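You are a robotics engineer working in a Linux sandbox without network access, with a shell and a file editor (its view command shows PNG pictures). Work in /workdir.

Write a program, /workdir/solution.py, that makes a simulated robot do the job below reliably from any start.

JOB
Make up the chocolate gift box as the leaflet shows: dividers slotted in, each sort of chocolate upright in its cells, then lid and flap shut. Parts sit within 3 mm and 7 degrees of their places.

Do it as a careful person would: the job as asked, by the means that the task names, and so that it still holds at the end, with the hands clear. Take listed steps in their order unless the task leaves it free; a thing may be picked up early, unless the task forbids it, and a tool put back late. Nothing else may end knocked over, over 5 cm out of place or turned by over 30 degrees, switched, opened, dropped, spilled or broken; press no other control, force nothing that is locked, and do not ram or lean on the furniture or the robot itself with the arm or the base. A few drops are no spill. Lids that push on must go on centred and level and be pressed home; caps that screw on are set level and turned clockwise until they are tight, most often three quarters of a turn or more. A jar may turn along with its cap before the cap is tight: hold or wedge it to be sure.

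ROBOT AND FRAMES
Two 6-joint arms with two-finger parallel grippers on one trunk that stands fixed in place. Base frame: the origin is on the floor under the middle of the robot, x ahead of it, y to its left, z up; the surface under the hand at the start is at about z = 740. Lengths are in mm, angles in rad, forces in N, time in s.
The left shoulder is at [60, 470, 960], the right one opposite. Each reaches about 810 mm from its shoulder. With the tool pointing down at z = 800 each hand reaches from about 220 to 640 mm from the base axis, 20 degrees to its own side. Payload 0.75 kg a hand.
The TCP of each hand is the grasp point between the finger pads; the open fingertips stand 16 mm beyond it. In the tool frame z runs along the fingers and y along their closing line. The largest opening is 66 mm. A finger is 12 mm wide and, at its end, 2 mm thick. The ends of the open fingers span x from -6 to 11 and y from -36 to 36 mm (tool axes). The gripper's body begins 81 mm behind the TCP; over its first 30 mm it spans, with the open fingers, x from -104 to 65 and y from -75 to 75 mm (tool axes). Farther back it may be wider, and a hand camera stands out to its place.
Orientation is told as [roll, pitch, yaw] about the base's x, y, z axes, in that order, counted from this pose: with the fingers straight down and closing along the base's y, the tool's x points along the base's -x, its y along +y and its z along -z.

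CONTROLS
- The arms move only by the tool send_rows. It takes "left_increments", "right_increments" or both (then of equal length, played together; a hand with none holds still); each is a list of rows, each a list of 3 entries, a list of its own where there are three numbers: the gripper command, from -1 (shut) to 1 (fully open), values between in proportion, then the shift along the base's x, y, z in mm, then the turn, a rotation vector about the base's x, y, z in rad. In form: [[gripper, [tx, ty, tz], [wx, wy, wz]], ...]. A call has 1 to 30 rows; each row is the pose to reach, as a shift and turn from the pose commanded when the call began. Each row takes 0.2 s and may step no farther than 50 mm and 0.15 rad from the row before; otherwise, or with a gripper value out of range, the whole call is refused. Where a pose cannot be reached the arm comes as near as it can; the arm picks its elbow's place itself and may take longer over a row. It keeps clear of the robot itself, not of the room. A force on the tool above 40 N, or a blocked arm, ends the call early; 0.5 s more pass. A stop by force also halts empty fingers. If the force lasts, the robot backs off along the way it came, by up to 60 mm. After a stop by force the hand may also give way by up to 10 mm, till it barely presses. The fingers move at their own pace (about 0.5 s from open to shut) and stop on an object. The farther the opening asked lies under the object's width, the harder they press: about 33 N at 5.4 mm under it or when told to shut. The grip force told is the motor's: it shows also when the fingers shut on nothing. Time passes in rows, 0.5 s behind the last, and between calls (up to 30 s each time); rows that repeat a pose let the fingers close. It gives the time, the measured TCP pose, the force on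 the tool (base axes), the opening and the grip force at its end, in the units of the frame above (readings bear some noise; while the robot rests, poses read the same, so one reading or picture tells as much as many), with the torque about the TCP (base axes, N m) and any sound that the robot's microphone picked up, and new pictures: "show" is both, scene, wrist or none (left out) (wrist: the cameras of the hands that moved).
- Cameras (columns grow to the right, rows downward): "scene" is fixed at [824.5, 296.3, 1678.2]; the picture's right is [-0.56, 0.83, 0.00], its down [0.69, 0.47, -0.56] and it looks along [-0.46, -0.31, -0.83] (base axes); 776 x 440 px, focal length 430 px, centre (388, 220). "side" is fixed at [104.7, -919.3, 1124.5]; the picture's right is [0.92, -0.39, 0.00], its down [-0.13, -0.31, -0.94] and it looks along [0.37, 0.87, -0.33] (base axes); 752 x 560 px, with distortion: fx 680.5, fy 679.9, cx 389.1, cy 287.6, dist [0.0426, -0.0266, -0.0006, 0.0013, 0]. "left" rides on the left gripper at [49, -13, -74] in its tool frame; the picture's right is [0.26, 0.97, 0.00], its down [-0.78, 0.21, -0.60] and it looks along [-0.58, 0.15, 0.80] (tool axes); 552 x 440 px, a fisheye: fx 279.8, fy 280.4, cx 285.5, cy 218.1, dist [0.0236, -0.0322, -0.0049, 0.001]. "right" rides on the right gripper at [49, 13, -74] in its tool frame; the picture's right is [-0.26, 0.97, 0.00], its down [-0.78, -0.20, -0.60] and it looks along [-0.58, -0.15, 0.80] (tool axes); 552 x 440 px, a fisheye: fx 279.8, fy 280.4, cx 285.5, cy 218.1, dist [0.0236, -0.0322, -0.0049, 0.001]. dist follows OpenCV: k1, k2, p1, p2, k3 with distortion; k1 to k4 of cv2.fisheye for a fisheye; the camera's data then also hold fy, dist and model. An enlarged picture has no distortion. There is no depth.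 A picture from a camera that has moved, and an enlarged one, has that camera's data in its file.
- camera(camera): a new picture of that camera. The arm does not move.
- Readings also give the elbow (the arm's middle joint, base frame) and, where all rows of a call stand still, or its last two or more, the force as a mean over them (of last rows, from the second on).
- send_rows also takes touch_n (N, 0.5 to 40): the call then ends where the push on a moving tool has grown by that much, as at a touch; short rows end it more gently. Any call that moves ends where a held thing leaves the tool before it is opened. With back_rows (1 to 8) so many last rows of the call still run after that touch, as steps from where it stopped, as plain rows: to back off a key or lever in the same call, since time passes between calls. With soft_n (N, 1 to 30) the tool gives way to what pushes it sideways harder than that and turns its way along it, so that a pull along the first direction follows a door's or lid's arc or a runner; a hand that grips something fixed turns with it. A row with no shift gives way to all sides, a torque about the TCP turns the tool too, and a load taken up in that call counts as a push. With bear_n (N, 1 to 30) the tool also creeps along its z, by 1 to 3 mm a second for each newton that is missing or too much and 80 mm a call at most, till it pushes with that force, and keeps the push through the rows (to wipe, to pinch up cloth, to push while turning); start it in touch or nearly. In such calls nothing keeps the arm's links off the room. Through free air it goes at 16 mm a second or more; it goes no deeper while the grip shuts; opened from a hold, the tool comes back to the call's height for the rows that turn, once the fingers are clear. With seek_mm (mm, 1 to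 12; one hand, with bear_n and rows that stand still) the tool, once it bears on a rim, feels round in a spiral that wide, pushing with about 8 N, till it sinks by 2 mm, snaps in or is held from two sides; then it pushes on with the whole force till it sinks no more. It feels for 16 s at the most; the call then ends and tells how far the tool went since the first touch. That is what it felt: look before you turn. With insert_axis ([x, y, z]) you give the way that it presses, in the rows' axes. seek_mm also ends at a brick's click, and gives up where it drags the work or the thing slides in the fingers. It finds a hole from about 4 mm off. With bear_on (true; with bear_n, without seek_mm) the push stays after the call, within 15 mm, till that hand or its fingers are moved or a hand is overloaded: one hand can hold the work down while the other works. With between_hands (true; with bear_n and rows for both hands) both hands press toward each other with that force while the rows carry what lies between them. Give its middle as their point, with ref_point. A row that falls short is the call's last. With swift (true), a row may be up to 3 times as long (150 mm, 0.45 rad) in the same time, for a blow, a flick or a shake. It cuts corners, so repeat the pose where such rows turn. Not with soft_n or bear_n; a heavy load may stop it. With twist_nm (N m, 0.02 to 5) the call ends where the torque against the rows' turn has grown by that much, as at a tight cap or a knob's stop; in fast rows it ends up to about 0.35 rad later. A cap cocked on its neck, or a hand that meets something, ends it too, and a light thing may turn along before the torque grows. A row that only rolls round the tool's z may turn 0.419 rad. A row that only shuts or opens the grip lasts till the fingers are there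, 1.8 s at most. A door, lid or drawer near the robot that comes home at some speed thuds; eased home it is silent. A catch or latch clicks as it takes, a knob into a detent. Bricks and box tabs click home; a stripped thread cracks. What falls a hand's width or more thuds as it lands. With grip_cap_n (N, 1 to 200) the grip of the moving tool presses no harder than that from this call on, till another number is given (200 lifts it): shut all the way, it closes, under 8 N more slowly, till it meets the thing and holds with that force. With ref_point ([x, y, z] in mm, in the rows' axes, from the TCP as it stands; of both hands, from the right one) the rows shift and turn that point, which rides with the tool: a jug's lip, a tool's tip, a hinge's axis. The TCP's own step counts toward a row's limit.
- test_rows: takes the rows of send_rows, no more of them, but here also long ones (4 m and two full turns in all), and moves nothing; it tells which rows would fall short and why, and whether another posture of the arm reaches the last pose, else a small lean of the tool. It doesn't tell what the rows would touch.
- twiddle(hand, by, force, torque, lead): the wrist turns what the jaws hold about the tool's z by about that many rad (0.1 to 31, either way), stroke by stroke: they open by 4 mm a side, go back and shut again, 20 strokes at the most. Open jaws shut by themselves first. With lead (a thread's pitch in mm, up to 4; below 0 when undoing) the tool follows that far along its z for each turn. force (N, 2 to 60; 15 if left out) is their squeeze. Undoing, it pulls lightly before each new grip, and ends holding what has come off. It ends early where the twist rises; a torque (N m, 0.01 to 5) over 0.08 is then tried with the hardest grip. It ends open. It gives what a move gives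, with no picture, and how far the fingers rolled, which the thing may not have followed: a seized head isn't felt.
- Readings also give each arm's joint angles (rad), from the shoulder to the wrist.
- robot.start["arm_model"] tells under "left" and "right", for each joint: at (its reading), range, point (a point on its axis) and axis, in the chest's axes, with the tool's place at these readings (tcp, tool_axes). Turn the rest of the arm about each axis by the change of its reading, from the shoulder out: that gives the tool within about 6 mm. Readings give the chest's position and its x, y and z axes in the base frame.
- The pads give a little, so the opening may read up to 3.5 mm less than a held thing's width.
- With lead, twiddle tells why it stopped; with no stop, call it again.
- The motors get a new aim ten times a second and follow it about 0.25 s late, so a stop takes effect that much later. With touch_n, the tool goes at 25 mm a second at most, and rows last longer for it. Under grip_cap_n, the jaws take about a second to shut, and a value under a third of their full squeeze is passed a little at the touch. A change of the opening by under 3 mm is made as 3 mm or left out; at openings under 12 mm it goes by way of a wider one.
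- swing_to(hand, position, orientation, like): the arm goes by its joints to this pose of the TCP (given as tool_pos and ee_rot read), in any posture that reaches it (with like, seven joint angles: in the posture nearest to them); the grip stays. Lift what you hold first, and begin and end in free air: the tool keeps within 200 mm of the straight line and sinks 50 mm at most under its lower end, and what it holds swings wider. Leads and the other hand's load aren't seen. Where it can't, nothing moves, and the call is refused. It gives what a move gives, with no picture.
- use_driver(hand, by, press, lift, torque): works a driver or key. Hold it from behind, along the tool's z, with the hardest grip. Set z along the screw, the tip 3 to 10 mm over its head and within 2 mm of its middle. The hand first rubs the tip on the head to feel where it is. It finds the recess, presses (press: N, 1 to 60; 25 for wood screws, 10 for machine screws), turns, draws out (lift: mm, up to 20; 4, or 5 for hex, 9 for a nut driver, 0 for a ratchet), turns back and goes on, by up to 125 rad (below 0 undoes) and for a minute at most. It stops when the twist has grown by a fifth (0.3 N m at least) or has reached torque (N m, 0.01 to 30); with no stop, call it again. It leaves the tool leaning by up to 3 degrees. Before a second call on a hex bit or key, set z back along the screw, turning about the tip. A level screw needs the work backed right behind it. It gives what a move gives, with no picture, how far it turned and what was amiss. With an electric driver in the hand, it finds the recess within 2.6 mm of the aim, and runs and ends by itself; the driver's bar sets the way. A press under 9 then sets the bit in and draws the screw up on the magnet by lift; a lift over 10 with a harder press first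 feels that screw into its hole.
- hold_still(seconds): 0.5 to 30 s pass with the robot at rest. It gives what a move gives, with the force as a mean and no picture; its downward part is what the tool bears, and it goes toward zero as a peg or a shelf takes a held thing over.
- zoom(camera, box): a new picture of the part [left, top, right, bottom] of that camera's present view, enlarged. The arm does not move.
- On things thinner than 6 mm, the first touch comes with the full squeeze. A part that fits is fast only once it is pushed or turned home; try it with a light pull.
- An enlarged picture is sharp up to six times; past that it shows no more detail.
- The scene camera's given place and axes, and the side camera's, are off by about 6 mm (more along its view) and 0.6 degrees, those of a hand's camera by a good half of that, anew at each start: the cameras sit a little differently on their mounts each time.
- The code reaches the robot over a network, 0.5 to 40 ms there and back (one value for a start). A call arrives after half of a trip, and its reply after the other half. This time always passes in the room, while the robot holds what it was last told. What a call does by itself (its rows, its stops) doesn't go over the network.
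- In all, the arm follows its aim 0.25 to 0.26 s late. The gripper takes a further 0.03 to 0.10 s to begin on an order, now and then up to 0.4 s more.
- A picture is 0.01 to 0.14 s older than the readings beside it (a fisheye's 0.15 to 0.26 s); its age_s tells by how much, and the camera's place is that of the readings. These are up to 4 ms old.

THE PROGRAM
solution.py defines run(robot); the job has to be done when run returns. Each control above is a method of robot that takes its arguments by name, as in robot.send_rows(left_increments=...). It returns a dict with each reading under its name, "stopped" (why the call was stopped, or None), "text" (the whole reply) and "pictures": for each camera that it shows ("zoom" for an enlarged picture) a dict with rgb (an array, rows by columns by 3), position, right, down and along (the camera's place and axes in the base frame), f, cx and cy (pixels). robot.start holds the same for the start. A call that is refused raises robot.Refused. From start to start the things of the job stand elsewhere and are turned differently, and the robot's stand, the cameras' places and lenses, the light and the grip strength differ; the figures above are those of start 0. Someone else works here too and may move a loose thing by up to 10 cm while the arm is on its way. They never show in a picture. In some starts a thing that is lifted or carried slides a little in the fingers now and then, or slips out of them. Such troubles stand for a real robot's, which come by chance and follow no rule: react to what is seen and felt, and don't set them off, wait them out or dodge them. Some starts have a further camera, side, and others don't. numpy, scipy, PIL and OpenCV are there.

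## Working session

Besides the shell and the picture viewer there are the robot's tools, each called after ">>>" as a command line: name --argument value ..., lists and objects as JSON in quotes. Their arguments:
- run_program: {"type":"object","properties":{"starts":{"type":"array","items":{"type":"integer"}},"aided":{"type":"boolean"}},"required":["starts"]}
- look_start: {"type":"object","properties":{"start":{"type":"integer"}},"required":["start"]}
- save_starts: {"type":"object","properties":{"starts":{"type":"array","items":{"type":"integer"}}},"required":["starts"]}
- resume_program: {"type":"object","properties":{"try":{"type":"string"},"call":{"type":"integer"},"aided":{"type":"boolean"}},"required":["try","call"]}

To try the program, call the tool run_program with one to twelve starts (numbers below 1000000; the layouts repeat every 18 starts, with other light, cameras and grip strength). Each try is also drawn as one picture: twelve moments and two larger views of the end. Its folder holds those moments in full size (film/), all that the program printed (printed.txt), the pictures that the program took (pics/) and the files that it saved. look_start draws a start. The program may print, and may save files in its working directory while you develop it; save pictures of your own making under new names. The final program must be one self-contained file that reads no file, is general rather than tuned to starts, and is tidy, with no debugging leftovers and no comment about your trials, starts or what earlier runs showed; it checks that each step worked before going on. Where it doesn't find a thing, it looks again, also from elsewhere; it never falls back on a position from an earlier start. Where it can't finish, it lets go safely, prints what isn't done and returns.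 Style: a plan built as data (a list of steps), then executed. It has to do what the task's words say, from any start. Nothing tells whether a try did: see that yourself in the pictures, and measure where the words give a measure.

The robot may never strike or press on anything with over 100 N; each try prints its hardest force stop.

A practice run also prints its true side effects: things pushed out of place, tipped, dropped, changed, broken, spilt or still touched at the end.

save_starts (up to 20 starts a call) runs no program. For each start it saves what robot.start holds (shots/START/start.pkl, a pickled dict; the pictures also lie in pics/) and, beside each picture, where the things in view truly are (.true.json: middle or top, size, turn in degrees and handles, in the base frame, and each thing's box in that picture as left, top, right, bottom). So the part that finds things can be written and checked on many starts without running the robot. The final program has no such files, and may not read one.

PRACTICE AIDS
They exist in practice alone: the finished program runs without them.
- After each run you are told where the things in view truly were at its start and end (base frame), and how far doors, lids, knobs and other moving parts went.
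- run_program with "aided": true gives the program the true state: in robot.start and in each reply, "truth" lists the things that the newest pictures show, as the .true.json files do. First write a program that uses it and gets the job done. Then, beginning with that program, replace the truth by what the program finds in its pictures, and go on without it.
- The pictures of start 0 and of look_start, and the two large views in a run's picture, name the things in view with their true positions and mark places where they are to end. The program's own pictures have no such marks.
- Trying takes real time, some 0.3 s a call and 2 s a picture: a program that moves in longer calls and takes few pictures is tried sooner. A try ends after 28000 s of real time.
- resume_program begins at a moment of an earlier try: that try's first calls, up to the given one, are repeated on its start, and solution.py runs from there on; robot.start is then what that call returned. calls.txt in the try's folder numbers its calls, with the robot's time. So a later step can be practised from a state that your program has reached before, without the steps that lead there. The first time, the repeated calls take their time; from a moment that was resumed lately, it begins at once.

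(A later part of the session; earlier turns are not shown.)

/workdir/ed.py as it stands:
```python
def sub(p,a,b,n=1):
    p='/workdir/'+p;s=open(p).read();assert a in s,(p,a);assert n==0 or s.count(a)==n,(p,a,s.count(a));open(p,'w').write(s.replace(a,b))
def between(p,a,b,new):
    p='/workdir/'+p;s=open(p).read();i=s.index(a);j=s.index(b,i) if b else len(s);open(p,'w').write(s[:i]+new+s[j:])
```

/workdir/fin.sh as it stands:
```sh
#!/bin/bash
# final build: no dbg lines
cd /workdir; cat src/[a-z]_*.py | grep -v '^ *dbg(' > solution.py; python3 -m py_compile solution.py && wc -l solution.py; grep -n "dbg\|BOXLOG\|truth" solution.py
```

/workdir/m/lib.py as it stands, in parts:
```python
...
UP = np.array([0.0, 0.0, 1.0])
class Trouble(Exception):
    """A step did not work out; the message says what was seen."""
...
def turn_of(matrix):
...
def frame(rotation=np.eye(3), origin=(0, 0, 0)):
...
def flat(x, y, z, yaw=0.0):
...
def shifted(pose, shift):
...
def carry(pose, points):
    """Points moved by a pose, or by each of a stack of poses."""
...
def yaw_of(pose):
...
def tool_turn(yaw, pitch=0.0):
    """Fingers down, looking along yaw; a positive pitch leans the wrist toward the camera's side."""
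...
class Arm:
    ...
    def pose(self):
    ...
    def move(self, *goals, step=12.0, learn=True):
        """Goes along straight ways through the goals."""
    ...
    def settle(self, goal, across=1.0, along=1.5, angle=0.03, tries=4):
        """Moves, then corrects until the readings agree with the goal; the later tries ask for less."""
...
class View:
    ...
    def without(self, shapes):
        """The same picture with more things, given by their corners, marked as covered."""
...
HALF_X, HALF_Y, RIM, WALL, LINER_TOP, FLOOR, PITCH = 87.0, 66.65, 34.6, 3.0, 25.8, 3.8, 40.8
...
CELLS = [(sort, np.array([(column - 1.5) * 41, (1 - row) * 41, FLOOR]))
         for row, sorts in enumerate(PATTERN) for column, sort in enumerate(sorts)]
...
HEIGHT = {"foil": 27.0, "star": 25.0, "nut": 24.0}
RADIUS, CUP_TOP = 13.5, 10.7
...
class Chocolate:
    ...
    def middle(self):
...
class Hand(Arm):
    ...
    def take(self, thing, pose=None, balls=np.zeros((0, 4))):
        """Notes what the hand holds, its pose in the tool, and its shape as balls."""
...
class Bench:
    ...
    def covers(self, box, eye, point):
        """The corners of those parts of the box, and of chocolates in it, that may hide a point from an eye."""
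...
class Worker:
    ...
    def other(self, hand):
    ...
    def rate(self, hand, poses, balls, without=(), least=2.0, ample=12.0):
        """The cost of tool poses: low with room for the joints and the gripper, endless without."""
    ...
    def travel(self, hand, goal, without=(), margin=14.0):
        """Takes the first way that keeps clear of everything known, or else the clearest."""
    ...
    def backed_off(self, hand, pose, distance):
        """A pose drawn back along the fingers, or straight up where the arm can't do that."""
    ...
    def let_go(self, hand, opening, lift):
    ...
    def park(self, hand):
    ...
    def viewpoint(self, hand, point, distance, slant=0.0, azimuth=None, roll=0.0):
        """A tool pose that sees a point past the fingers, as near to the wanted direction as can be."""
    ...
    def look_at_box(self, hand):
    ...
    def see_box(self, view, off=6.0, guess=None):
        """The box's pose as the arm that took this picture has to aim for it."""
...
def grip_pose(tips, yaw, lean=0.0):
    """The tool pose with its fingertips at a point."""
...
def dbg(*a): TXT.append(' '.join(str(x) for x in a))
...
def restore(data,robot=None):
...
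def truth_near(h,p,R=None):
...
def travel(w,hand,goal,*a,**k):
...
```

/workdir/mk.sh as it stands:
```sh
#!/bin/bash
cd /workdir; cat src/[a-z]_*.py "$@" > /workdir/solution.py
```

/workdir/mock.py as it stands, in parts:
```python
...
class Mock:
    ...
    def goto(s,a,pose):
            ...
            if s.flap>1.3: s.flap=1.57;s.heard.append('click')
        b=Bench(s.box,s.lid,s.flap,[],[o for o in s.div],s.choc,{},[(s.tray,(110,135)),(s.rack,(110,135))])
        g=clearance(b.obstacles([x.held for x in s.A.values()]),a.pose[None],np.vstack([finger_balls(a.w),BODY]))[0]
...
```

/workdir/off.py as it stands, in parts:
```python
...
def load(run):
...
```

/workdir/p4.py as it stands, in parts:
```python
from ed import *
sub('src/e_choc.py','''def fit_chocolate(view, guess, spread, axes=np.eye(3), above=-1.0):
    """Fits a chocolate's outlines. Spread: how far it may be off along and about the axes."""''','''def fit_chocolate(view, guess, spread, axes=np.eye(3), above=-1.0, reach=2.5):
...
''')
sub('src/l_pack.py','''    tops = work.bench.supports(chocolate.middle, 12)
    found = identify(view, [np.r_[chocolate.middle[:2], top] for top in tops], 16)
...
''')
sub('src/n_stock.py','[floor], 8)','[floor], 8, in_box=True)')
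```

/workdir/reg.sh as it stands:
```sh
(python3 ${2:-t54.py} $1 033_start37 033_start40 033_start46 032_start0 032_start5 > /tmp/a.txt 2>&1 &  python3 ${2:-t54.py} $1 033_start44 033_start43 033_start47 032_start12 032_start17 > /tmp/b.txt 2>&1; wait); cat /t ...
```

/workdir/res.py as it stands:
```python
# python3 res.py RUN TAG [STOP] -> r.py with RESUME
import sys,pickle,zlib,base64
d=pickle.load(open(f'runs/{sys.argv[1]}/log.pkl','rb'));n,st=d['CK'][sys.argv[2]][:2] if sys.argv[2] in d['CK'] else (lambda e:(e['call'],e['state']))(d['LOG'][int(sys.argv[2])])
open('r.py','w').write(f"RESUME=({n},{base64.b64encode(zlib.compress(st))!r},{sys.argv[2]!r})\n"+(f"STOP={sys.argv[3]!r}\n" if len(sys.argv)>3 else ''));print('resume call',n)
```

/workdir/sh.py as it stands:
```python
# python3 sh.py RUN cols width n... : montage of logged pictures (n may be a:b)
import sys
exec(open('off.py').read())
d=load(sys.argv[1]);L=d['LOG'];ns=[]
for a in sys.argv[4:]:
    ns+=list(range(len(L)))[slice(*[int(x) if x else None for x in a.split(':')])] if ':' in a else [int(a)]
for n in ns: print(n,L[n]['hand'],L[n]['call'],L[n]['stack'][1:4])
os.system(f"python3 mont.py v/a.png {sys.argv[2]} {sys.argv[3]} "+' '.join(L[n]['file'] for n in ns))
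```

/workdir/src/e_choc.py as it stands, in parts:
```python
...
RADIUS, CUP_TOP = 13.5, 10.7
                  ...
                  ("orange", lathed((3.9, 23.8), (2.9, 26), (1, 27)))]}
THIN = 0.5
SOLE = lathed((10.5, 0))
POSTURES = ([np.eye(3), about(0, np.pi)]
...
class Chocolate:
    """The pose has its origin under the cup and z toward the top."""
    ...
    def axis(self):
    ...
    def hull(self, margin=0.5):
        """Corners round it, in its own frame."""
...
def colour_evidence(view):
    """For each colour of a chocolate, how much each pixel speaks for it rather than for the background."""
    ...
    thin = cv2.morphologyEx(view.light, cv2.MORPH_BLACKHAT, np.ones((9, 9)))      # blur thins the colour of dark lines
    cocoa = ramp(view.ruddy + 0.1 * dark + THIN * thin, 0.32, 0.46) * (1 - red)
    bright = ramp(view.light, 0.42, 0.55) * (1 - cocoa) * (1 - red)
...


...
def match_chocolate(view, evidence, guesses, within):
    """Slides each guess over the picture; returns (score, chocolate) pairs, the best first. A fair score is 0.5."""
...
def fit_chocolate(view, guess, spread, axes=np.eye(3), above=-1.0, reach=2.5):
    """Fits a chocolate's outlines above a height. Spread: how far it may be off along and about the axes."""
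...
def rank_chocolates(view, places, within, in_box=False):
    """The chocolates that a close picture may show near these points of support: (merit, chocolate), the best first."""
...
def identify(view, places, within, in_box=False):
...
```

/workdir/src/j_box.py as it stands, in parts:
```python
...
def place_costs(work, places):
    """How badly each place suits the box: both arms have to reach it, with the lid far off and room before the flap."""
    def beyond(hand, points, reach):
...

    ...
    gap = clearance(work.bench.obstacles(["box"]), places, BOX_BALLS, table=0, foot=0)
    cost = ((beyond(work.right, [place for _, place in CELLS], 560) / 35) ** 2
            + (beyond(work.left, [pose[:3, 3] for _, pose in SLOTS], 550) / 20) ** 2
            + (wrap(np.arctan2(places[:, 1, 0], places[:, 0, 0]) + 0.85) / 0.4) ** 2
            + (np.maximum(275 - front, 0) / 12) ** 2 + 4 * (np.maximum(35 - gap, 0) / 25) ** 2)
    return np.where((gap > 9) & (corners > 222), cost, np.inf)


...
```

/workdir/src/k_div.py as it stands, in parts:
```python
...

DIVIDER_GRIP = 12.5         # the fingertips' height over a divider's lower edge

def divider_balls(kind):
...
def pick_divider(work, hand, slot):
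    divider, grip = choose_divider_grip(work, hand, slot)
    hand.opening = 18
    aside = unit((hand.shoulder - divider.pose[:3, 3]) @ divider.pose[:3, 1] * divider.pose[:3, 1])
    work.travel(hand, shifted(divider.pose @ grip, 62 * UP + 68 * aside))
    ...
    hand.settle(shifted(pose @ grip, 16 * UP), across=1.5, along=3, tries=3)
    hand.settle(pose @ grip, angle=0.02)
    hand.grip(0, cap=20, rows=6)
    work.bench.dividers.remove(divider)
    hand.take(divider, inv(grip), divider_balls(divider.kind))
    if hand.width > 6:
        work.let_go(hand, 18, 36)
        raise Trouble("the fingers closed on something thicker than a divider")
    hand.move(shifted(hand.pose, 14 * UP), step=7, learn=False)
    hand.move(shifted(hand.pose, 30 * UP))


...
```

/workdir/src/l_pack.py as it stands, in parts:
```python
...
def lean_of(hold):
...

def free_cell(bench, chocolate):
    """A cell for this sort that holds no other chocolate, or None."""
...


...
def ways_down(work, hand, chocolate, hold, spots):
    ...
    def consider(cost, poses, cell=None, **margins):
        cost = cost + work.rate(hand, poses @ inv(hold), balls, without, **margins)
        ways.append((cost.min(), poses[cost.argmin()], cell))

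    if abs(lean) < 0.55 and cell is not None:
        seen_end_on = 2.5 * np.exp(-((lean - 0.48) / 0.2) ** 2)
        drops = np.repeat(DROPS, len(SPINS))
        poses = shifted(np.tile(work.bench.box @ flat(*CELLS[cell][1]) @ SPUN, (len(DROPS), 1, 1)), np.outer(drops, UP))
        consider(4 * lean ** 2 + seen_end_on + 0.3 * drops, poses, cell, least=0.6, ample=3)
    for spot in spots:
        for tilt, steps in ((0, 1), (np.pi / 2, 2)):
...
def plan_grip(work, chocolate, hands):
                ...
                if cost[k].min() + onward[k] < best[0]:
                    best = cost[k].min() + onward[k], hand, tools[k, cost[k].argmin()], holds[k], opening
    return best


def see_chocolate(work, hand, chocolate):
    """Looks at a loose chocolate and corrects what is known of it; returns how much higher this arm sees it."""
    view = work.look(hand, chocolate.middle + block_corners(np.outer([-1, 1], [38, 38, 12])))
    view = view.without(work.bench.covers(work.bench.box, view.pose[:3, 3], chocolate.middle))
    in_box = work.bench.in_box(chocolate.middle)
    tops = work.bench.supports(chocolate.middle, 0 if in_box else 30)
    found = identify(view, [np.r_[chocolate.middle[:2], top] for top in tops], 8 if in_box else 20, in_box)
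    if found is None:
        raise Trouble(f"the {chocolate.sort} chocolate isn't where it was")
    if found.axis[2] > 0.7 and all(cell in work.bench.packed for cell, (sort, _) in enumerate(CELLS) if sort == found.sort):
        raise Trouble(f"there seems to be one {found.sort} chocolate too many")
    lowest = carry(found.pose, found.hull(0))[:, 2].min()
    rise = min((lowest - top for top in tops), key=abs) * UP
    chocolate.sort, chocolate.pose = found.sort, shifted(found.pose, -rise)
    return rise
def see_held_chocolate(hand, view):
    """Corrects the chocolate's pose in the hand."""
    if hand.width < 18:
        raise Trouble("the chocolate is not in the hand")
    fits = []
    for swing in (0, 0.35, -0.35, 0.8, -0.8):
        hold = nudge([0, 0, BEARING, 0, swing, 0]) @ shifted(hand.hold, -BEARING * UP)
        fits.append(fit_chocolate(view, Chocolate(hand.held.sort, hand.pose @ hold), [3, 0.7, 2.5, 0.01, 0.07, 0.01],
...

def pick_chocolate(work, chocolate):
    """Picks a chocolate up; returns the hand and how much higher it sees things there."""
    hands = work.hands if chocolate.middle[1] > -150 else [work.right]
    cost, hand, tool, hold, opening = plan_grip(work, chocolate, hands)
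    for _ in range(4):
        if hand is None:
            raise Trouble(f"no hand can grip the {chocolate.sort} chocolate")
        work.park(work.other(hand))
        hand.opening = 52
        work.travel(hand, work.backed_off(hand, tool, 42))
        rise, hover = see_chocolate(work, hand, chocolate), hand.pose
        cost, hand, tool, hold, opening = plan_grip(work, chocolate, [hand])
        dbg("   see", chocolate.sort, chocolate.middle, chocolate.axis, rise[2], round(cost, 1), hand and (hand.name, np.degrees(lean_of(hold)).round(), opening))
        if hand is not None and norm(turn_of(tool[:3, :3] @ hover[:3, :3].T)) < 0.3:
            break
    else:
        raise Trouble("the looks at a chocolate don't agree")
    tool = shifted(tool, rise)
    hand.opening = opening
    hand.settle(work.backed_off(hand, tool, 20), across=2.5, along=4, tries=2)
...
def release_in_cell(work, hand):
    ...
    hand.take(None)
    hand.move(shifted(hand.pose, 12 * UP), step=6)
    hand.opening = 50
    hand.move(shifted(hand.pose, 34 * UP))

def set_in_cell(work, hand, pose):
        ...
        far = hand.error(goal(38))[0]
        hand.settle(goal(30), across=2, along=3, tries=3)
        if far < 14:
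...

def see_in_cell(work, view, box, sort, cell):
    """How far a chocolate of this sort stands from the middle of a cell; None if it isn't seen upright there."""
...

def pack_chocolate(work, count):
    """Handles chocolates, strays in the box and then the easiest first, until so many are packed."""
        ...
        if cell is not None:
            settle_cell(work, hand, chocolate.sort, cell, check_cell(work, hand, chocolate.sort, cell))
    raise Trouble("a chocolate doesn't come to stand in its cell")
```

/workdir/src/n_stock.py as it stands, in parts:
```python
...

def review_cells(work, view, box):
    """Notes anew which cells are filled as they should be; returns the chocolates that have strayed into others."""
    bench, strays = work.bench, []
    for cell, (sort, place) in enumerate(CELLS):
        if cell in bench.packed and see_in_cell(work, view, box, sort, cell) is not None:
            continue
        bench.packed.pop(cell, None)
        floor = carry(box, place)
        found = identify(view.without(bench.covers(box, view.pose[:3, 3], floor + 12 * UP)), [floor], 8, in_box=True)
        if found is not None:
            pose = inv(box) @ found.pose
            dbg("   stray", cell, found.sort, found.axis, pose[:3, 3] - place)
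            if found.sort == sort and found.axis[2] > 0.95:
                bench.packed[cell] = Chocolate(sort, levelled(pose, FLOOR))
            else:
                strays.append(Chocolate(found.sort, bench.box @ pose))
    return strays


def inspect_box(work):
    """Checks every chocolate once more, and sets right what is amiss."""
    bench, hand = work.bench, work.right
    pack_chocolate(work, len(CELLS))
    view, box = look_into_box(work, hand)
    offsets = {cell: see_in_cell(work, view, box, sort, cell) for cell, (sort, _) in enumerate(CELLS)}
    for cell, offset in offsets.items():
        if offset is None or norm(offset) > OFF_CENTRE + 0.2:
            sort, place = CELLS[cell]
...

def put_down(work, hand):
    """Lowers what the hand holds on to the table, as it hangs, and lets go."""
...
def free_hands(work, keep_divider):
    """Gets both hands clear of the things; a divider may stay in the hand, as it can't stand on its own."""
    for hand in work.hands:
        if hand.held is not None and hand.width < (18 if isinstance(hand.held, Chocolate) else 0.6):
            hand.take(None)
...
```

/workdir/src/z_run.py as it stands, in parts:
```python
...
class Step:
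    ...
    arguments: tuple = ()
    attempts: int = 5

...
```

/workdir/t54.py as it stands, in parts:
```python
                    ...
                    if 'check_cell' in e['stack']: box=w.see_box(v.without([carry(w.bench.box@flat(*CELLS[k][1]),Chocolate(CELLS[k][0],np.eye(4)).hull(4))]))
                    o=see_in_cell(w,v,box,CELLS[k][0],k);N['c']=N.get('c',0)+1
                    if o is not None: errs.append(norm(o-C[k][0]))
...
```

```bash
cd /workdir && python3 - <<'EOF'
from ed import *
sub('src/e_choc.py','THIN = 0.5\n','')
sub('src/e_choc.py','THIN * thin','0.5 * thin')
between('src/l_pack.py','def see_in_cell','def pack_chocolate','''def see_in_cell(work, view, box, cell):
    """How far from a cell's middle its chocolate stands; None if none of the right sort is seen upright there."""
    sort, place = CELLS[cell]
    wanted = Chocolate(sort, box @ flat(*place))
    view = view.without(work.bench.covers(box, view.pose[:3, 3], wanted.middle))
    evidence = colour_evidence(view)
    guess = match_chocolate(view, evidence, [wanted], 6)[0][1]
    found, share = max((fit_chocolate(view, start, [3, 3, 0.1, 0.002, 0.002, 0.001], box[:3, :3], CUP_TOP + 1, reach)
                        for start, reach in ((guess, 2.5), (guess, 1.0), (wanted, 1.0))), key=lambda each: each[1])
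    score = match_chocolate(view, evidence, [found], 1)[0][0]
    offset = carry(inv(box), found.pose[:3, 3])[:2] - place[:2]
    dbg("   placed", cell, sort, offset, round(share, 2), round(score, 2), truth_near(work.left, found.middle))
    if share < 0.6 or score < 0.2 or abs(offset).max() > 7:
        return None
    rivals = [(score + 2.5 * share, found)] + rank_chocolates(view, [wanted.pose[:3, 3]], 8, in_box=True)
    likeliest = max(rivals, key=lambda rival: rival[0] + 0.35 * min(rival[1].axis[2], 0))[1]
    return offset if likeliest.axis[2] > 0.7 else None


def note_cell(bench, cell, offset):
    bench.packed.pop(cell, None)
    if offset is not None:
        bench.packed[cell] = Chocolate(CELLS[cell][0], flat(*CELLS[cell][1] + np.r_[offset, 0]))


def check_cell(work, hand, cell):
    """Looks at a cell and notes it as packed; returns the box's pose in that view and the chocolate's offset."""
    view = work.look_at_box(hand)
    sort, place = CELLS[cell]
    wanted = Chocolate(sort, work.bench.box @ flat(*place))
    box = work.see_box(view.without([carry(wanted.pose, wanted.hull(4))]))
    offset = see_in_cell(work, view, box, cell)
    note_cell(work.bench, cell, offset)
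    if offset is None:
        raise Trouble(f"the {sort} chocolate doesn't stand in its cell")
    return box, np.r_[offset, 0]


def draw_to_middle(work, cell, offset, hands):
    """Grips a chocolate by its shoulders and draws it to the middle of its cell; returns the hand."""
    bench, options = work.bench, []
    grips = np.array([grip_pose(CELLS[cell][1] + 20 * UP, spin, lean) for spin in SPINS for lean in (0, -0.15, 0.15, -0.3, 0.3)])
    for hand in hands:
        cost = sum(work.rate(hand, bench.box @ poses, gripper_balls(31), [bench.packed[cell], "hand"], least=-1.5, ample=2)
                   for poses in (shifted(grips, offset), grips))
        options.append((cost.min() + 0.6 * hands.index(hand), hand, grips[cost.argmin()]))
    cost, hand, grip = min(options, key=lambda option: option[0])
    if not np.isfinite(cost):
        raise Trouble("the fingers have no room to centre a chocolate")
    work.park(work.other(hand))
    hand.opening = 31
    work.travel(hand, bench.box @ shifted(grip, offset + 34 * UP))
    box, offset = check_cell(work, hand, cell)
    if norm(offset) > OFF_CENTRE - 0.2:
        hand.settle(box @ shifted(grip, offset + 9 * UP), across=0.8, along=2, tries=6)
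        hand.settle(box @ shifted(grip, offset), across=1, along=0.8, tries=5)
        hand.grip(0, cap=5, rows=9)
        if hand.width > 18:
            hand.settle(box @ shifted(grip, 1.5 * UP), across=0.6, along=1.2, tries=8)
        release_in_cell(work, hand)
    return hand


def settle_cell(work, hand, cell):
    """Checks a chocolate in its cell, and centres it where it stands too far out."""
    for attempt in range(5):
        offset = check_cell(work, hand, cell)[1]
        if norm(offset) < OFF_CENTRE + 0.1 * attempt:
            return
        hand = draw_to_middle(work, cell, offset, [hand, work.other(hand)])
    raise Trouble(f"the {CELLS[cell][0]} chocolate can't be centred")


''')
sub('src/l_pack.py','settle_cell(work, hand, chocolate.sort, cell, check_cell(work, hand, chocolate.sort, cell))','settle_cell(work, hand, cell)')
sub('src/l_pack.py','hand.move(shifted(hand.pose, 12 * UP), step=6)\n    hand.opening = 50\n    hand.move(shifted(hand.pose, 34 * UP))','hand.move(shifted(hand.pose, 17 * UP), step=6)\n    hand.opening = 50\n    hand.move(shifted(hand.pose, 29 * UP))')
sub('src/l_pack.py','hand.settle(goal(30), across=2, along=3, tries=3)','hand.settle(goal(30), across=2, along=3, tries=6)')
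between('src/n_stock.py','def review_cells','def put_down','''def review_cells(work, view, box):
    """Notes anew which cells are filled as they should be; returns the chocolates that have strayed into others."""
    bench, strays = work.bench, []
    for cell, (_, place) in enumerate(CELLS):
        note_cell(bench, cell, see_in_cell(work, view, box, cell))
        if cell not in bench.packed:
            floor = carry(box, place)
            found = identify(view.without(bench.covers(box, view.pose[:3, 3], floor + 12 * UP)), [floor], 8, in_box=True)
            if found is not None:
                dbg("   stray", cell, found.sort, found.axis, found.middle - floor)
                strays.append(Chocolate(found.sort, bench.box @ inv(box) @ found.pose))
    return strays


def inspect_box(work):
    """Checks every chocolate once more, and sets right what is amiss."""
    bench, hand = work.bench, work.right
    pack_chocolate(work, len(CELLS))
    view, box = look_into_box(work, hand)
    for cell, offset in enumerate([see_in_cell(work, view, box, cell) for cell in range(len(CELLS))]):
        if offset is None or norm(offset) > OFF_CENTRE + 0.2:
            work.park(work.other(hand))
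            work.travel(hand, work.viewpoint(hand, carry(bench.box, CELLS[cell][1]), 150, azimuth=yaw_of(bench.box) + np.pi / 2))
            settle_cell(work, hand, cell)


''')
sub('src/k_div.py','DIVIDER_GRIP = 12.5 ','DIVIDER_GRIP = 13.0 ')
sub('src/k_div.py','    hand.opening = 18\n','    hand.opening = 26\n')
sub('src/k_div.py','''    hand.settle(pose @ grip, angle=0.02)
    hand.grip(0, cap=20, rows=6)
    work.bench.dividers.remove(divider)
    hand.take(divider, inv(grip), divider_balls(divider.kind))
    if hand.width > 6:
        work.let_go(hand, 18, 36)
        raise Trouble("the fingers closed on something thicker than a divider")
''','''    for grip in (grip, shifted(grip, 3 * UP)):
        hand.settle(pose @ grip, angle=0.02)
        hand.grip(0, cap=20, rows=7)
        if hand.width < 6:
            break
        hand.grip(26, rows=5)
    else:
        work.let_go(hand, 26, 36)
        raise Trouble("the fingers closed on something thicker than a divider")
    work.bench.dividers.remove(divider)
    hand.take(divider, inv(grip), divider_balls(divider.kind))
''')
sub('t54.py',"see_in_cell(w,v,box,CELLS[k][0],k)","see_in_cell(w,v,box,k)")
EOF
time ./reg.sh cr
```

```text
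bash: ./reg.sh: Permission denied

real	0m0.001s
user	0m0.001s
sys	0m0.000s
```

```bash
cd /workdir && ls runs/033_start43; sed -n '1060,1072p' runs/033_start43/calls.txt | cut -c1-260; tail -12 runs/033_start43/dbg.txt | cut -c1-250; cat t37.py
```

```text
calls.txt
dbg.txt
film
film.png
log.pkl
pics
printed.txt
solution.py
1060 2078.9 s send_rows
1061 2080.2 s send_rows
1062 2082.2 s send_rows
1063 2083.9 s send_rows
1064 2085.7 s send_rows
1065 2087.6 s send_rows
1066 2087.6 s zoom
1067 2094.7 s send_rows
1068 2098.7 s send_rows
1069 2099.7 s send_rows
1070 2100.5 s swing_to
1071 2101.5 s send_rows
   placed 8 star [-0.6 -3.3] 0.97 0.68 [('star', [255.0, 5.0, 756.0], 0)]
   placed 9 nut [ 0.1 -2.4] 0.93 1.0 [('nut ', [294.0, -11.0, 756.0], 0)]
   placed 10 star [-0.5 -2.5] 1.0 0.54 [('star', [331.0, -27.0, 756.0], 0)]
   placed 11 foil [-0.7 -4.3] 0.91 1.11 [('foil', [367.0, -45.0, 757.0], 0)]
   placed 3 star [ 3.  -2.9] 1.0 0.52 []
      settle left 1 [0.7 1.9 5.7] call 1056
      settle left 5 [0.8 0.2 0.8] call 1061
      grip left 24.0 24.2 3.5 [407.7  35.  780.9] call 1062
      grip left 27.8 28.2 0.2 [407.   36.1 781. ] call 1063
   placed 3 star [ 0. -0.] 0.83 0.75 []
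!! Trouble('the right arm stopped: out of reach') ['inspect_box', 'travel', 'travel', 'follow', 'follow', 'play'] call 1068 pic 267
!! Trouble('the left arm stopped: out of reach') ['take_stock', 'free_hands', 'park', 'travel', 'travel', 'follow', 'follow', 'play'] call 1069 pic 267
import sys
exec(open('off.py').read())
d=load(sys.argv[1])
for k,v in d['CK'].items():
    if k.startswith('fail'):
        w=restore(v[1]);w.bench.__dict__.setdefault('misses',[]);print(k,v[0],'misses',[m.round() for m in w.bench.misses])
        for c in w.bench.chocolates:
            t=time.time();r=plan_grip(w,c,w.hands);print('   ',c.sort,c.middle,c.axis,round(r[0],1),r[1] and r[1].name,r[4],round(time.time()-t,1))
```

```bash
cd /workdir && time sh reg.sh cr
```

```text
033_37 {'c': 79, 'r': 9} rms 0.81
033_40 {'c': 49, 'r': 5} rms 0.68
033_46 {'c': 20, 'r': 1} rms 0.93
032_0 {'c': 39, 'r': 3} rms 0.73
032_5 {'c': 44, 'r': 4} rms 0.75
033_44 {'c': 53, 'r': 5} rms 0.76
033_43 {'c': 119, 'r': 10} rms 0.73
033_47 {'c': 20, 'r': 1} rms 0.91
032_12 {'c': 21, 'r': 1} rms 0.71
  032_17 132 strays [] packed [0, 1, 2, 3, 4] true [0, 1, 2, 3, 4, 5]
  032_17 154 strays [] packed [0, 1, 2, 3, 4, 6, 7, 8] true [0, 1, 2, 3, 4, 5, 6, 7, 8]
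  032_17 189 strays [] packed [0, 1, 2, 3, 4, 6, 7, 8, 10, 11] true [0, 1, 2, 3, 4, 5, 6, 7, 8, 10, 11]
  032_17 212 strays [] packed [0, 1, 2, 3, 4, 6, 7, 8, 10, 11] true [0, 1, 2, 3, 4, 5, 6, 7, 8, 10, 11]
  032_17 235 strays [] packed [0, 1, 2, 3, 4, 6, 7, 8, 10, 11] true [0, 1, 2, 3, 4, 5, 6, 7, 8, 10, 11]
  032_17 258 strays [] packed [0, 1, 2, 3, 4, 6, 7, 8, 10, 11] true [0, 1, 2, 3, 4, 5, 6, 7, 8, 10, 11]
032_17 {'c': 50, 'r': 6} rms 0.86
real	2m24.204s
user	4m25.869s
sys	0m6.782s
```

```bash
cd /workdir && cat > t60.py <<'EOF'
exec(open('off.py').read())
np.set_printoptions(precision=2)
d=load('033_start43');print([(k,v[0]) for k,v in d['CK'].items()][-6:])
w=restore(d['LOG'][266]['state']);
for h in w.hands: print(h.name,h.joints,h.pose[:3,3],h.adrift,h.sag*1e3,h.bias*1e3)
for k,v in d['CK'].items():
    if v[0]>=1067:
        w=restore(v[1]);print(k,v[0])
        for h in w.hands: print('  ',h.name,h.joints,h.pose[:3,3],h.adrift,h.opening,h.width)
EOF
python3 t60.py; cat runs/033_start43/printed.txt | tail -8 | cut -c1-300
```

```text
[('fail25', 784), ('fail26', 895), ('fail27', 1016), ('noway', 1071), ('fail29', 1068), ('fail30', 1069)]
left [-0.95  0.85  1.05  0.16  1.25 -1.31] [406.09  36.53 825.25] False [-0.32 23.83  3.71 -2.73  5.78  3.22] [ -0.58 -11.08   9.67  -5.33 -30.93 -67.78]
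right [-0.05 -0.33  2.3   0.01  1.17  0.07] [ 301.98 -479.85  947.34] False [ 0.53  9.78  9.46 -0.84  2.61  2.73] [  5.24  -0.78  -0.56  -9.12 -35.73  -7.96]
noway 1071
   left [-0.95  0.84  1.04  0.16  1.24 -1.31] [408.76  32.24 829.89] True 50 50.2
   right [ 1.24  0.64  0.85 -0.08  1.77 -1.11] [238.79   9.11 994.19] True 66.0 65.8
fail29 1068
   left [-0.95  0.85  1.05  0.16  1.25 -1.31] [406.09  36.53 825.25] False 50 50.2
   right [ 1.24  0.64  0.85 -0.08  1.77 -1.11] [238.79   9.11 994.19] True 66.0 65.8
fail30 1069
   left [-0.95  0.84  1.04  0.16  1.25 -1.3 ] [407.88  34.14 829.52] True 50 50.2
   right [ 1.24  0.64  0.85 -0.08  1.77 -1.11] [238.79   9.11 994.19] True 66.0 65.8
    q=h.joints;_follow(h,path,*a,**k)
               ~~~~~~~^^^^^^^^^^^^^^^
  File "solution.py", line 223, in follow
    self.play(commands[1:] + commands[-1:] * 3)         # rest, as pictures lag behind the readings
    ~~~~~~~~~^^^^^^^^^^^^^^^^^^^^^^^^^^^^^^^^^^
  File "solution.py", line 199, in play
    raise Trouble(f"the {self.name} arm stopped: {self.reply['stopped'] or 'out of reach'}")
<run_path>.Trouble: the left arm stopped: out of reach
```

```bash
cd /workdir && python3 sh.py 032_start17 3 500 130 132 154 && python3 - <<'EOF'
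exec(open('off.py').read())
d=load('032_start17');print([(t['name'],t['centre'],t['tilt']) for t in d['LOG'][132]['truth'] if 'choc' in t['name']])
EOF
```

```text
130 right 461 ['look_at_box', 'check_cell', 'pack_chocolate']
132 right 479 ['look_at_box', 'look_into_box', 'take_stock']
154 right 580 ['look_at_box', 'look_into_box', 'take_stock']
[('chocolate gift box', [334.0, 39.0, 757.0], 0), ('foiled chocolate', [378.0, -420.0, 754.0], 90), ('star chocolate', [272.0, -248.0, 752.0], 0), ('nut chocolate', [490.0, -328.0, 767.0], 0), ('star chocolate', [427.0, -44.0, 753.0], 96), ('nut chocolate', [372.0, 65.0, 756.0], 0), ('foiled chocolate', [294.0, 479.0, 921.0], 1), ('foiled chocolate', [453.0, -270.0, 768.0], 0), ('nut chocolate', [584.0, -268.0, 752.0], 180), ('star chocolate', [409.0, 45.0, 756.0], 0), ('nut chocolate', [280.0, 68.0, 756.0], 0)]
```

View /workdir/v/a.png

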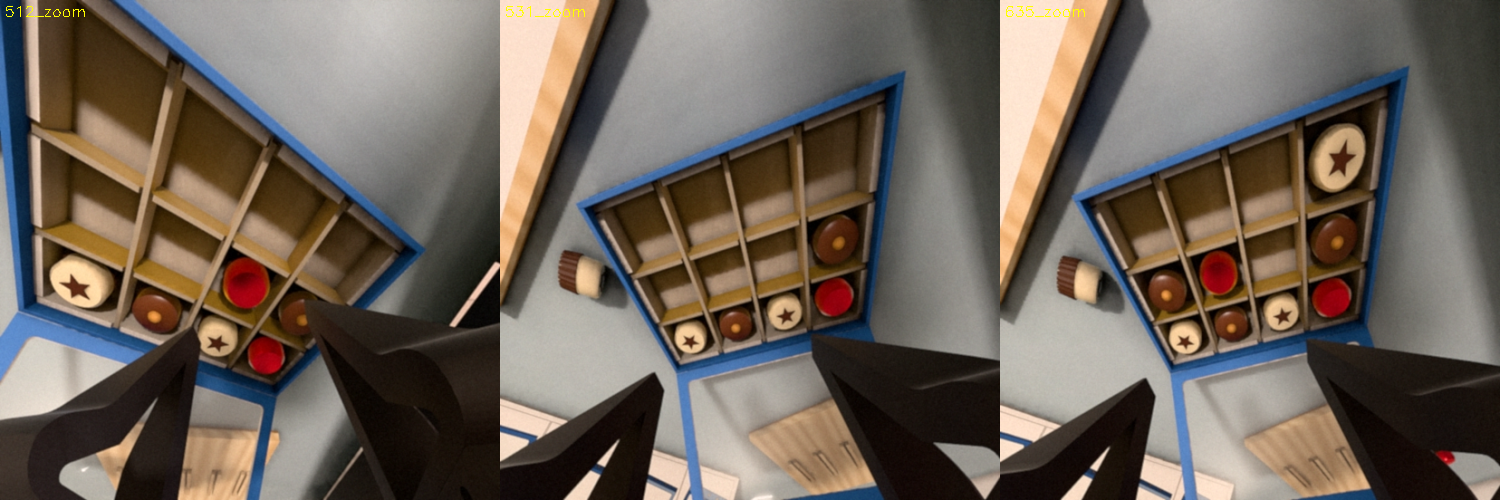

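```bash
cd /workdir && python3 - <<'EOF'
from ed import *
sub('src/l_pack.py','''        ways.append((cost.min(), poses[cost.argmin()], cell))

''','''        ways.append((cost.min(), poses[cost.argmin()], cell))

    foot = np.r_[chocolate.middle[:2], carry(chocolate.pose, chocolate.hull(0))[:, 2].min()]
    for spot in spots:                  # whatever the grip, it can be set down as it stood or lay
        consider(4 * STEP_COST, flat(*spot) @ SPUN @ shifted(chocolate.pose, -foot), least=2, ample=10)
    if askew(hold):
        return min(ways, key=lambda way: way[0])
''')
sub('src/l_pack.py','''def free_cell(''','''def askew(hold):
    return abs(hold[1, 2]) > 0.25


def free_cell(''')
sub('src/l_pack.py','''                    best = cost[k].min() + onward[k], hand, tools[k, cost[k].argmin()], holds[k], opening
    return best
''','''                    best = cost[k].min() + onward[k], hand, tools[k, cost[k].argmin()], holds[k], opening
    return best if np.isfinite(best[0]) else plan_any_grip(work, chocolate, hands)


def plan_any_grip(work, chocolate, hands):
    """A grip from any side, for a chocolate that is too hemmed in or too far off to be gripped across its axis."""
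    turns = np.array([tool_turn(yaw, lean) for yaw in np.radians(np.arange(0, 360, 5)) for lean in np.linspace(-0.95, 0.95, 21)])
    along = np.minimum(abs(turns[:, :, 1] @ chocolate.axis), 1)
    widths = 2 * RADIUS * np.sqrt(1 - along ** 2) + HEIGHT[chocolate.sort] * along
    best = (np.inf,) + (None,) * 4
    for hand, opening, short in product(hands, (43, 37, 32), (0, 4, 7)):
        tools = frame(turns, chocolate.middle) @ flat(0, 0, -BEARING - short)
        cost = (work.rate(hand, tools, gripper_balls(opening), [chocolate, "hand"], least=0, ample=6) + 0.4 * widths
                + 0.1 * short ** 2 + np.where(opening > widths + 3, 30 / np.maximum(opening - widths, 3), np.inf))
        if cost.min() < best[0]:
            best = cost.min(), hand, tools[cost.argmin()], inv(tools[cost.argmin()]) @ chocolate.pose, opening
    return best
''')
between('src/l_pack.py','def pick_chocolate','    tool = shifted(tool, rise)','''def pick_chocolate(work, chocolate):
    """Picks a chocolate up; returns the hand and how much higher it sees things there."""
    hands = work.hands if chocolate.middle[1] > -150 else [work.right]
    tool = None
    for _ in range(4):
        if tool is None:
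            cost, hand, tool, hold, opening = plan_grip(work, chocolate, hands)
        hand = hand or work.right
        work.park(work.other(hand))
        hand.opening = 52
        work.travel(hand, work.viewpoint(hand, chocolate.middle, 170) if tool is None else work.backed_off(hand, tool, 42))
        rise, hover, planned = see_chocolate(work, hand, chocolate), hand.pose, tool
        cost, _, tool, hold, opening = plan_grip(work, chocolate, [hand])
        dbg("   see", chocolate.sort, chocolate.middle, chocolate.axis, rise[2], round(cost, 1), tool is not None and (hand.name, np.degrees(lean_of(hold)).round(), opening, askew(hold)))
        if planned is not None and tool is not None and norm(turn_of(tool[:3, :3] @ hover[:3, :3].T)) < 0.3:
            break
    else:
        raise Trouble(f"no grip on the {chocolate.sort} chocolate can be found")
''')
sub('src/l_pack.py','''    if hand.width < 18:
        raise Trouble("the chocolate is not in the hand")
    fits = []''','''    if hand.width < 18:
        raise Trouble("the chocolate is not in the hand")
    if askew(hand.hold):
        return
    fits = []''')
sub('src/j_box.py','''    cost = ((beyond(work.right''','''    loose = carry(inv(places), np.reshape([each.middle for each in work.bench.chocolates], (-1, 3)))[..., :2]
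    room = norm(np.maximum(abs(loose - [0, 35]) - [HALF_X, HALF_Y + 35], 0), axis=-1).min(1, initial=99) - RADIUS
    cost = ((beyond(work.right''')
sub('src/j_box.py','''4 * (np.maximum(35 - gap, 0) / 25) ** 2)''','''4 * (np.maximum(35 - gap, 0) / 25) ** 2
            + 4 * (np.maximum(40 - room, 0) / 25) ** 2)''')
sub('src/j_box.py','''"""How badly each place suits the box: both arms have to reach it, with the lid far off and room before the flap."""''','''"""How badly each place suits the box. Both arms have to reach it, and need room at the flap and at the chocolates."""''')
sub('src/n_stock.py','''    for hand in work.hands:
        if hand.held is not None and not (keep''','''    for hand in sorted(work.hands, key=lambda hand: -hand.pose[2, 3]):
        if hand.held is not None and not (keep''')
sub('src/z_run.py','attempts: int = 5','attempts: int = 6')
EOF
for r in 033_start40 033_start44; do python3 t37.py $r | tail -9; done
```

```text
    nut [623.  -72.8 753.1] [-0.1  0.  -1. ] 14.4 right 43 0.2
fail23 583 misses [array([635., -77., 752.]), array([635., -75., 752.]), array([635., -76., 752.])]
    nut [634.9 -75.9 752. ] [0. 0. 1.] 11.7 right 44 0.3
fail24 611 misses [array([635., -77., 752.]), array([635., -75., 752.]), array([635., -76., 752.]), array([685., -77., 752.])]
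    nut [685.2 -77.4 752. ] [ 0. -0. -1.] 23.7 right 43 0.1
fail25 637 misses [array([635., -77., 752.]), array([635., -75., 752.]), array([635., -76., 752.]), array([685., -77., 752.]), array([677., -75., 752.])]
    nut [677.2 -75.3 752. ] [ 0. -0. -1.] 22.9 right 43 0.1
fail26 664 misses [array([635., -77., 752.]), array([635., -75., 752.]), array([635., -76., 752.]), array([685., -77., 752.]), array([677., -75., 752.]), array([680., -80., 754.])]
    nut [680.1 -79.6 753.5] [ 0.4 -0.9  0. ] 20.6 right 43 0.1
    nut [407.9  -5.1 753.6] [-0.1  1.   0. ] 20.7 right 43 3.3
fail23 596 misses [array([412., -15., 754.]), array([409.,  -6., 754.]), array([408.,  -6., 754.])]
    nut [407.8  -4.1 753.9] [-0.1  1.   0. ] 20.2 right 43 3.6
fail24 629 misses [array([412., -15., 754.]), array([409.,  -6., 754.]), array([408.,  -6., 754.]), array([407.,  -9., 754.])]
    nut [406.9  -5.1 753.8] [-0.1  1.   0. ] 20.3 right 43 3.5
fail25 658 misses [array([412., -15., 754.]), array([409.,  -6., 754.]), array([408.,  -6., 754.]), array([407.,  -9., 754.]), array([399., -39., 768.])]
    star [398.7 -38.6 767.5] [ 0. -0. -1.] 16.6 left 44 1.4
fail26 691 misses [array([412., -15., 754.]), array([409.,  -6., 754.]), array([408.,  -6., 754.]), array([407.,  -9., 754.]), array([399., -39., 768.]), array([408.,  -6., 754.])]
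    nut [407.3  -3.8 754. ] [-0.1  1.   0. ] 20.2 right 43 3.5
```

```bash
cd /workdir && ./fin.sh; (timeout 550 python3 mock.py 1,2 > /tmp/a.txt 2>&1 & timeout 550 python3 mock.py 3,4 0.001 > /tmp/b.txt 2>&1; wait); cat /tmp/a.txt /tmp/b.txt | cut -c1-220 | head -60; python3 res.py 033_start44 fail23; python3 res.py 033_start40 fail25;python3 - <<'EOF'
import pickle
for r in('033_start40','033_start44'):
    d=pickle.load(open(f'runs/{r}/log.pkl','rb'));print([(k,v[0]) for k,v in d['CK'].items()][-9:])
EOF
```

```text
2240 solution.py
--- seed 1 box [418.  38.] -37
measure the fingers: 'tuple' object has no attribute 'ndim'
measure the fingers: 'tuple' object has no attribute 'ndim'
the hands could not be cleared: 'tuple' object has no attribute 'ndim'
Not done: measure the fingers, find the box, calibrate the arms, survey the table, draw the box near, slot in divider 1 (long), slot in divider 2 (long), slot in divider 3 (short), slot in divider 4 (short), slot in divi
[mock] t 0 calls 0 box [418.  38.] -37 seated 0 chocs 0 0 lid 2.09 0 hits {}
real 0
--- seed 2 box [457.  40.] -72
measure the fingers: 'tuple' object has no attribute 'ndim'
measure the fingers: 'tuple' object has no attribute 'ndim'
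the hands could not be cleared: 'tuple' object has no attribute 'ndim'
Not done: measure the fingers, find the box, calibrate the arms, survey the table, draw the box near, slot in divider 1 (long), slot in divider 2 (long), slot in divider 3 (short), slot in divider 4 (short), slot in divi
[mock] t 0 calls 0 box [457.  40.] -72 seated 0 chocs 0 0 lid 2.09 0 hits {}
real 0
--- seed 3 box [399.  59.] -161
measure the fingers: 'tuple' object has no attribute 'ndim'
measure the fingers: 'tuple' object has no attribute 'ndim'
the hands could not be cleared: 'tuple' object has no attribute 'ndim'
Not done: measure the fingers, find the box, calibrate the arms, survey the table, draw the box near, slot in divider 1 (long), slot in divider 2 (long), slot in divider 3 (short), slot in divider 4 (short), slot in divi
[mock] t 0 calls 0 box [399.  59.] -161 seated 0 chocs 0 0 lid 2.09 0 hits {}
real 0
--- seed 4 box [371. 160.] -89
measure the fingers: 'tuple' object has no attribute 'ndim'
measure the fingers: 'tuple' object has no attribute 'ndim'
the hands could not be cleared: 'tuple' object has no attribute 'ndim'
Not done: measure the fingers, find the box, calibrate the arms, survey the table, draw the box near, slot in divider 1 (long), slot in divider 2 (long), slot in divider 3 (short), slot in divider 4 (short), slot in divi
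[mock] t 0 calls 0 box [371. 160.] -89 seated 0 chocs 0 0 lid 2.09 0 hits {}
real 0
resume call 596
resume call 637
[('choc8', 454), ('choc9', 475), ('choc10', 499), ('choc11', 548), ('fail22', 550), ('fail23', 583), ('fail24', 611), ('fail25', 637), ('fail26', 664)]
[('choc9', 465), ('choc10', 490), ('fail20', 492), ('choc11', 559), ('fail22', 562), ('fail23', 596), ('fail24', 629), ('fail25', 658), ('fail26', 691)]
```

```bash
cd /workdir && sed -i 's/\[(s.tray,(110,135)),(s.rack,(110,135))\]/[s.tray,s.rack]/' mock.py; (timeout 570 python3 mock.py 1,2 > /tmp/a.txt 2>&1 & timeout 570 python3 mock.py 3,4 0.001 > /tmp/b.txt 2>&1; wait); cat /tmp/a.txt /tmp/b.txt | cut -c1-220 | head -60; python3 res.py 033_start44 fail22; sed -i "s/'fail22'/'choc11'/" r.py; ./mk.sh dev.py e13.py r.py
```

```text
--- seed 1 box [418.  38.] -37
pack chocolate 8: the star chocolate isn't where it was
The box is made up and shut.
[mock] t 1168 calls 590 box [344.  30.] -30 seated 5 chocs 12 1.6 lid 0.0 1.57 hits {'move<shut_flap<perform<run': np.float64(-2.1)}
real 124
--- seed 2 box [457.  40.] -72
The box is made up and shut.
[mock] t 947 calls 502 box [333.  21.] -40 seated 5 chocs 12 0.9 lid 0.0 1.57 hits {'move<shut_flap<perform<run': np.float64(-5.3)}
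real 95
--- seed 3 box [399.  59.] -161
  [mock] released nut from 8.6 
The box is made up and shut.
[mock] t 1018 calls 532 box [329.  80.] -21 seated 5 chocs 12 0.9 lid 0.0 1.57 hits {'move<shut_flap<perform<run': np.float64(-1.8)}
real 103
--- seed 4 box [371. 160.] -89
pack chocolate 10: the chocolate is not in the hand
The box is made up and shut.
[mock] t 1035 calls 542 box [332. 115.] -31 seated 5 chocs 12 1.4 lid 0.0 1.57 hits {'move<shut_flap<perform<run': np.float64(-2.2)}
real 97
resume call 562
```

>>> resume_program --try "033_start44" --call 562 --aided true

```text
start 44: the program ran to its end; ended at 1473 s after 167 calls; force stops 0; side effects: none; picture: runs/035_start44/film.png
truly, at the start (base frame, mm): chocolate gift box middle [402.0, 124.0, 757.0], turned 48.0 degrees; long divider middle [529.0, 446.0, 766.0], turned -84.0 degrees; long divider middle [487.0, 441.0, 766.0], turned -84.0 degrees; short divider middle [445.0, 437.0, 766.0], turned -84.0 degrees; short divider middle [403.0, 433.0, 766.0], turned -84.0 degrees; short divider middle [362.0, 429.0, 766.0], turned -84.0 degrees; foiled chocolate middle [508.0, -94.0, 768.0], turned -161.0 degrees; star chocolate middle [531.0, -261.0, 767.0], turned -179.0 degrees; nut chocolate middle [576.0, -263.0, 752.0], turned 145.0 degrees; star chocolate middle [475.0, -348.0, 753.0], turned 175.0 degrees; nut chocolate middle [558.0, -77.0, 767.0], turned 38.0 degrees; foiled chocolate middle [320.0, -257.0, 753.0], turned -32.0 degrees; foiled chocolate middle [587.0, -210.0, 753.0], turned 63.0 degrees; nut chocolate middle [548.0, -148.0, 767.0], turned -82.0 degrees; star chocolate middle [468.0, -234.0, 767.0], turned 12.0 degrees; nut chocolate middle [403.0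, -7.0, 753.0], turned 7.0 degrees
truly, at the end (base frame, mm): chocolate gift box middle [333.0, 74.0, 757.0], turned -29.0 degrees; long divider middle [323.0, 57.0, 755.0], turned -29.0 degrees; long divider middle [343.0, 92.0, 755.0], turned -29.0 degrees; short divider middle [298.0, 94.0, 755.0], turned -119.0 degrees; short divider middle [333.0, 74.0, 755.0], turned -119.0 degrees; short divider middle [368.0, 54.0, 755.0], turned -119.0 degrees; foiled chocolate middle [315.0, 85.0, 757.0], turned -130.0 degrees; star chocolate middle [259.0, 69.0, 756.0], turned 167.0 degrees; nut chocolate middle [387.0, 44.0, 756.0], turned 162.0 degrees; star chocolate middle [331.0, 29.0, 756.0], turned 51.0 degrees; nut chocolate middle [371.0, 100.0, 756.0], turned 70.0 degrees; foiled chocolate middle [351.0, 63.0, 757.0], turned 164.0 degrees; foiled chocolate middle [367.0, 9.0, 757.0], turned 49.0 degrees; nut chocolate middle [280.0, 104.0, 756.0], turned -36.0 degrees; star chocolate middle [407.0, 80.0, 756.0], turned 43.0 degrees; nut chocolate middle [405.0, -9.0, 753.0], turned 8.0 degrees
pack chocolate 12: no grip on the foil chocolate can be found
pack chocolate 12: the star chocolate isn't where it was
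pack chocolate 12: the star chocolate isn't where it was
pack chocolate 12: the star chocolate isn't where it was
pack chocolate 12: the star chocolate isn't where it was
pack chocolate 12: the star chocolate isn't where it was
GAVE UP choc12
```

```bash
cd /workdir; grep -v 'settle\|placed' runs/035_start44/dbg.txt | cut -c1-220 | head -40; python3 sh.py 035_start44 4 400 0:4 16 29 42 55
```

```text
   see nut [409.8  -8.3 754.1] [-0.1  1.   0.1] 0.7732329274458607 26.4 ('right', np.float64(113.0), 31, np.False_)
   see nut [407.3  -9.9 754.2] [-0.1  1.   0.1] -0.6414981800285204 20.7 ('right', np.float64(-130.0), 43, np.True_)
   see nut [405.8  -5.4 757.6] [-0.1  1.   0. ] -1.530984650977075 20.2 ('right', np.float64(93.0), 43, np.True_)
   see foil [409.4  -8.5 754.5] [ 0.1  0.  -1. ] -1.5063943123521994 22.3 ('right', np.float64(-150.0), 35, np.False_)
!! Trouble('no grip on the foil chocolate can be found') ['pack_chocolate', 'pick_chocolate'] call 572 pic 4
!! Trouble("the star chocolate isn't where it was") ['pack_chocolate', 'pick_chocolate', 'see_chocolate'] call 603 pic 17
!! Trouble("the star chocolate isn't where it was") ['pack_chocolate', 'pick_chocolate', 'see_chocolate'] call 634 pic 30
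!! Trouble("the star chocolate isn't where it was") ['pack_chocolate', 'pick_chocolate', 'see_chocolate'] call 665 pic 43
!! Trouble("the star chocolate isn't where it was") ['pack_chocolate', 'pick_chocolate', 'see_chocolate'] call 697 pic 56
!! Trouble("the star chocolate isn't where it was") ['pack_chocolate', 'pick_chocolate', 'see_chocolate'] call 727 pic 69
0 right 564 ['see_chocolate', 'pick_chocolate', 'pack_chocolate']
1 right 566 ['see_chocolate', 'pick_chocolate', 'pack_chocolate']
2 right 569 ['see_chocolate', 'pick_chocolate', 'pack_chocolate']
3 right 572 ['see_chocolate', 'pick_chocolate', 'pack_chocolate']
16 left 603 ['see_chocolate', 'pick_chocolate', 'pack_chocolate']
29 left 634 ['see_chocolate', 'pick_chocolate', 'pack_chocolate']
42 left 665 ['see_chocolate', 'pick_chocolate', 'pack_chocolate']
55 right 697 ['see_chocolate', 'pick_chocolate', 'pack_chocolate']
```

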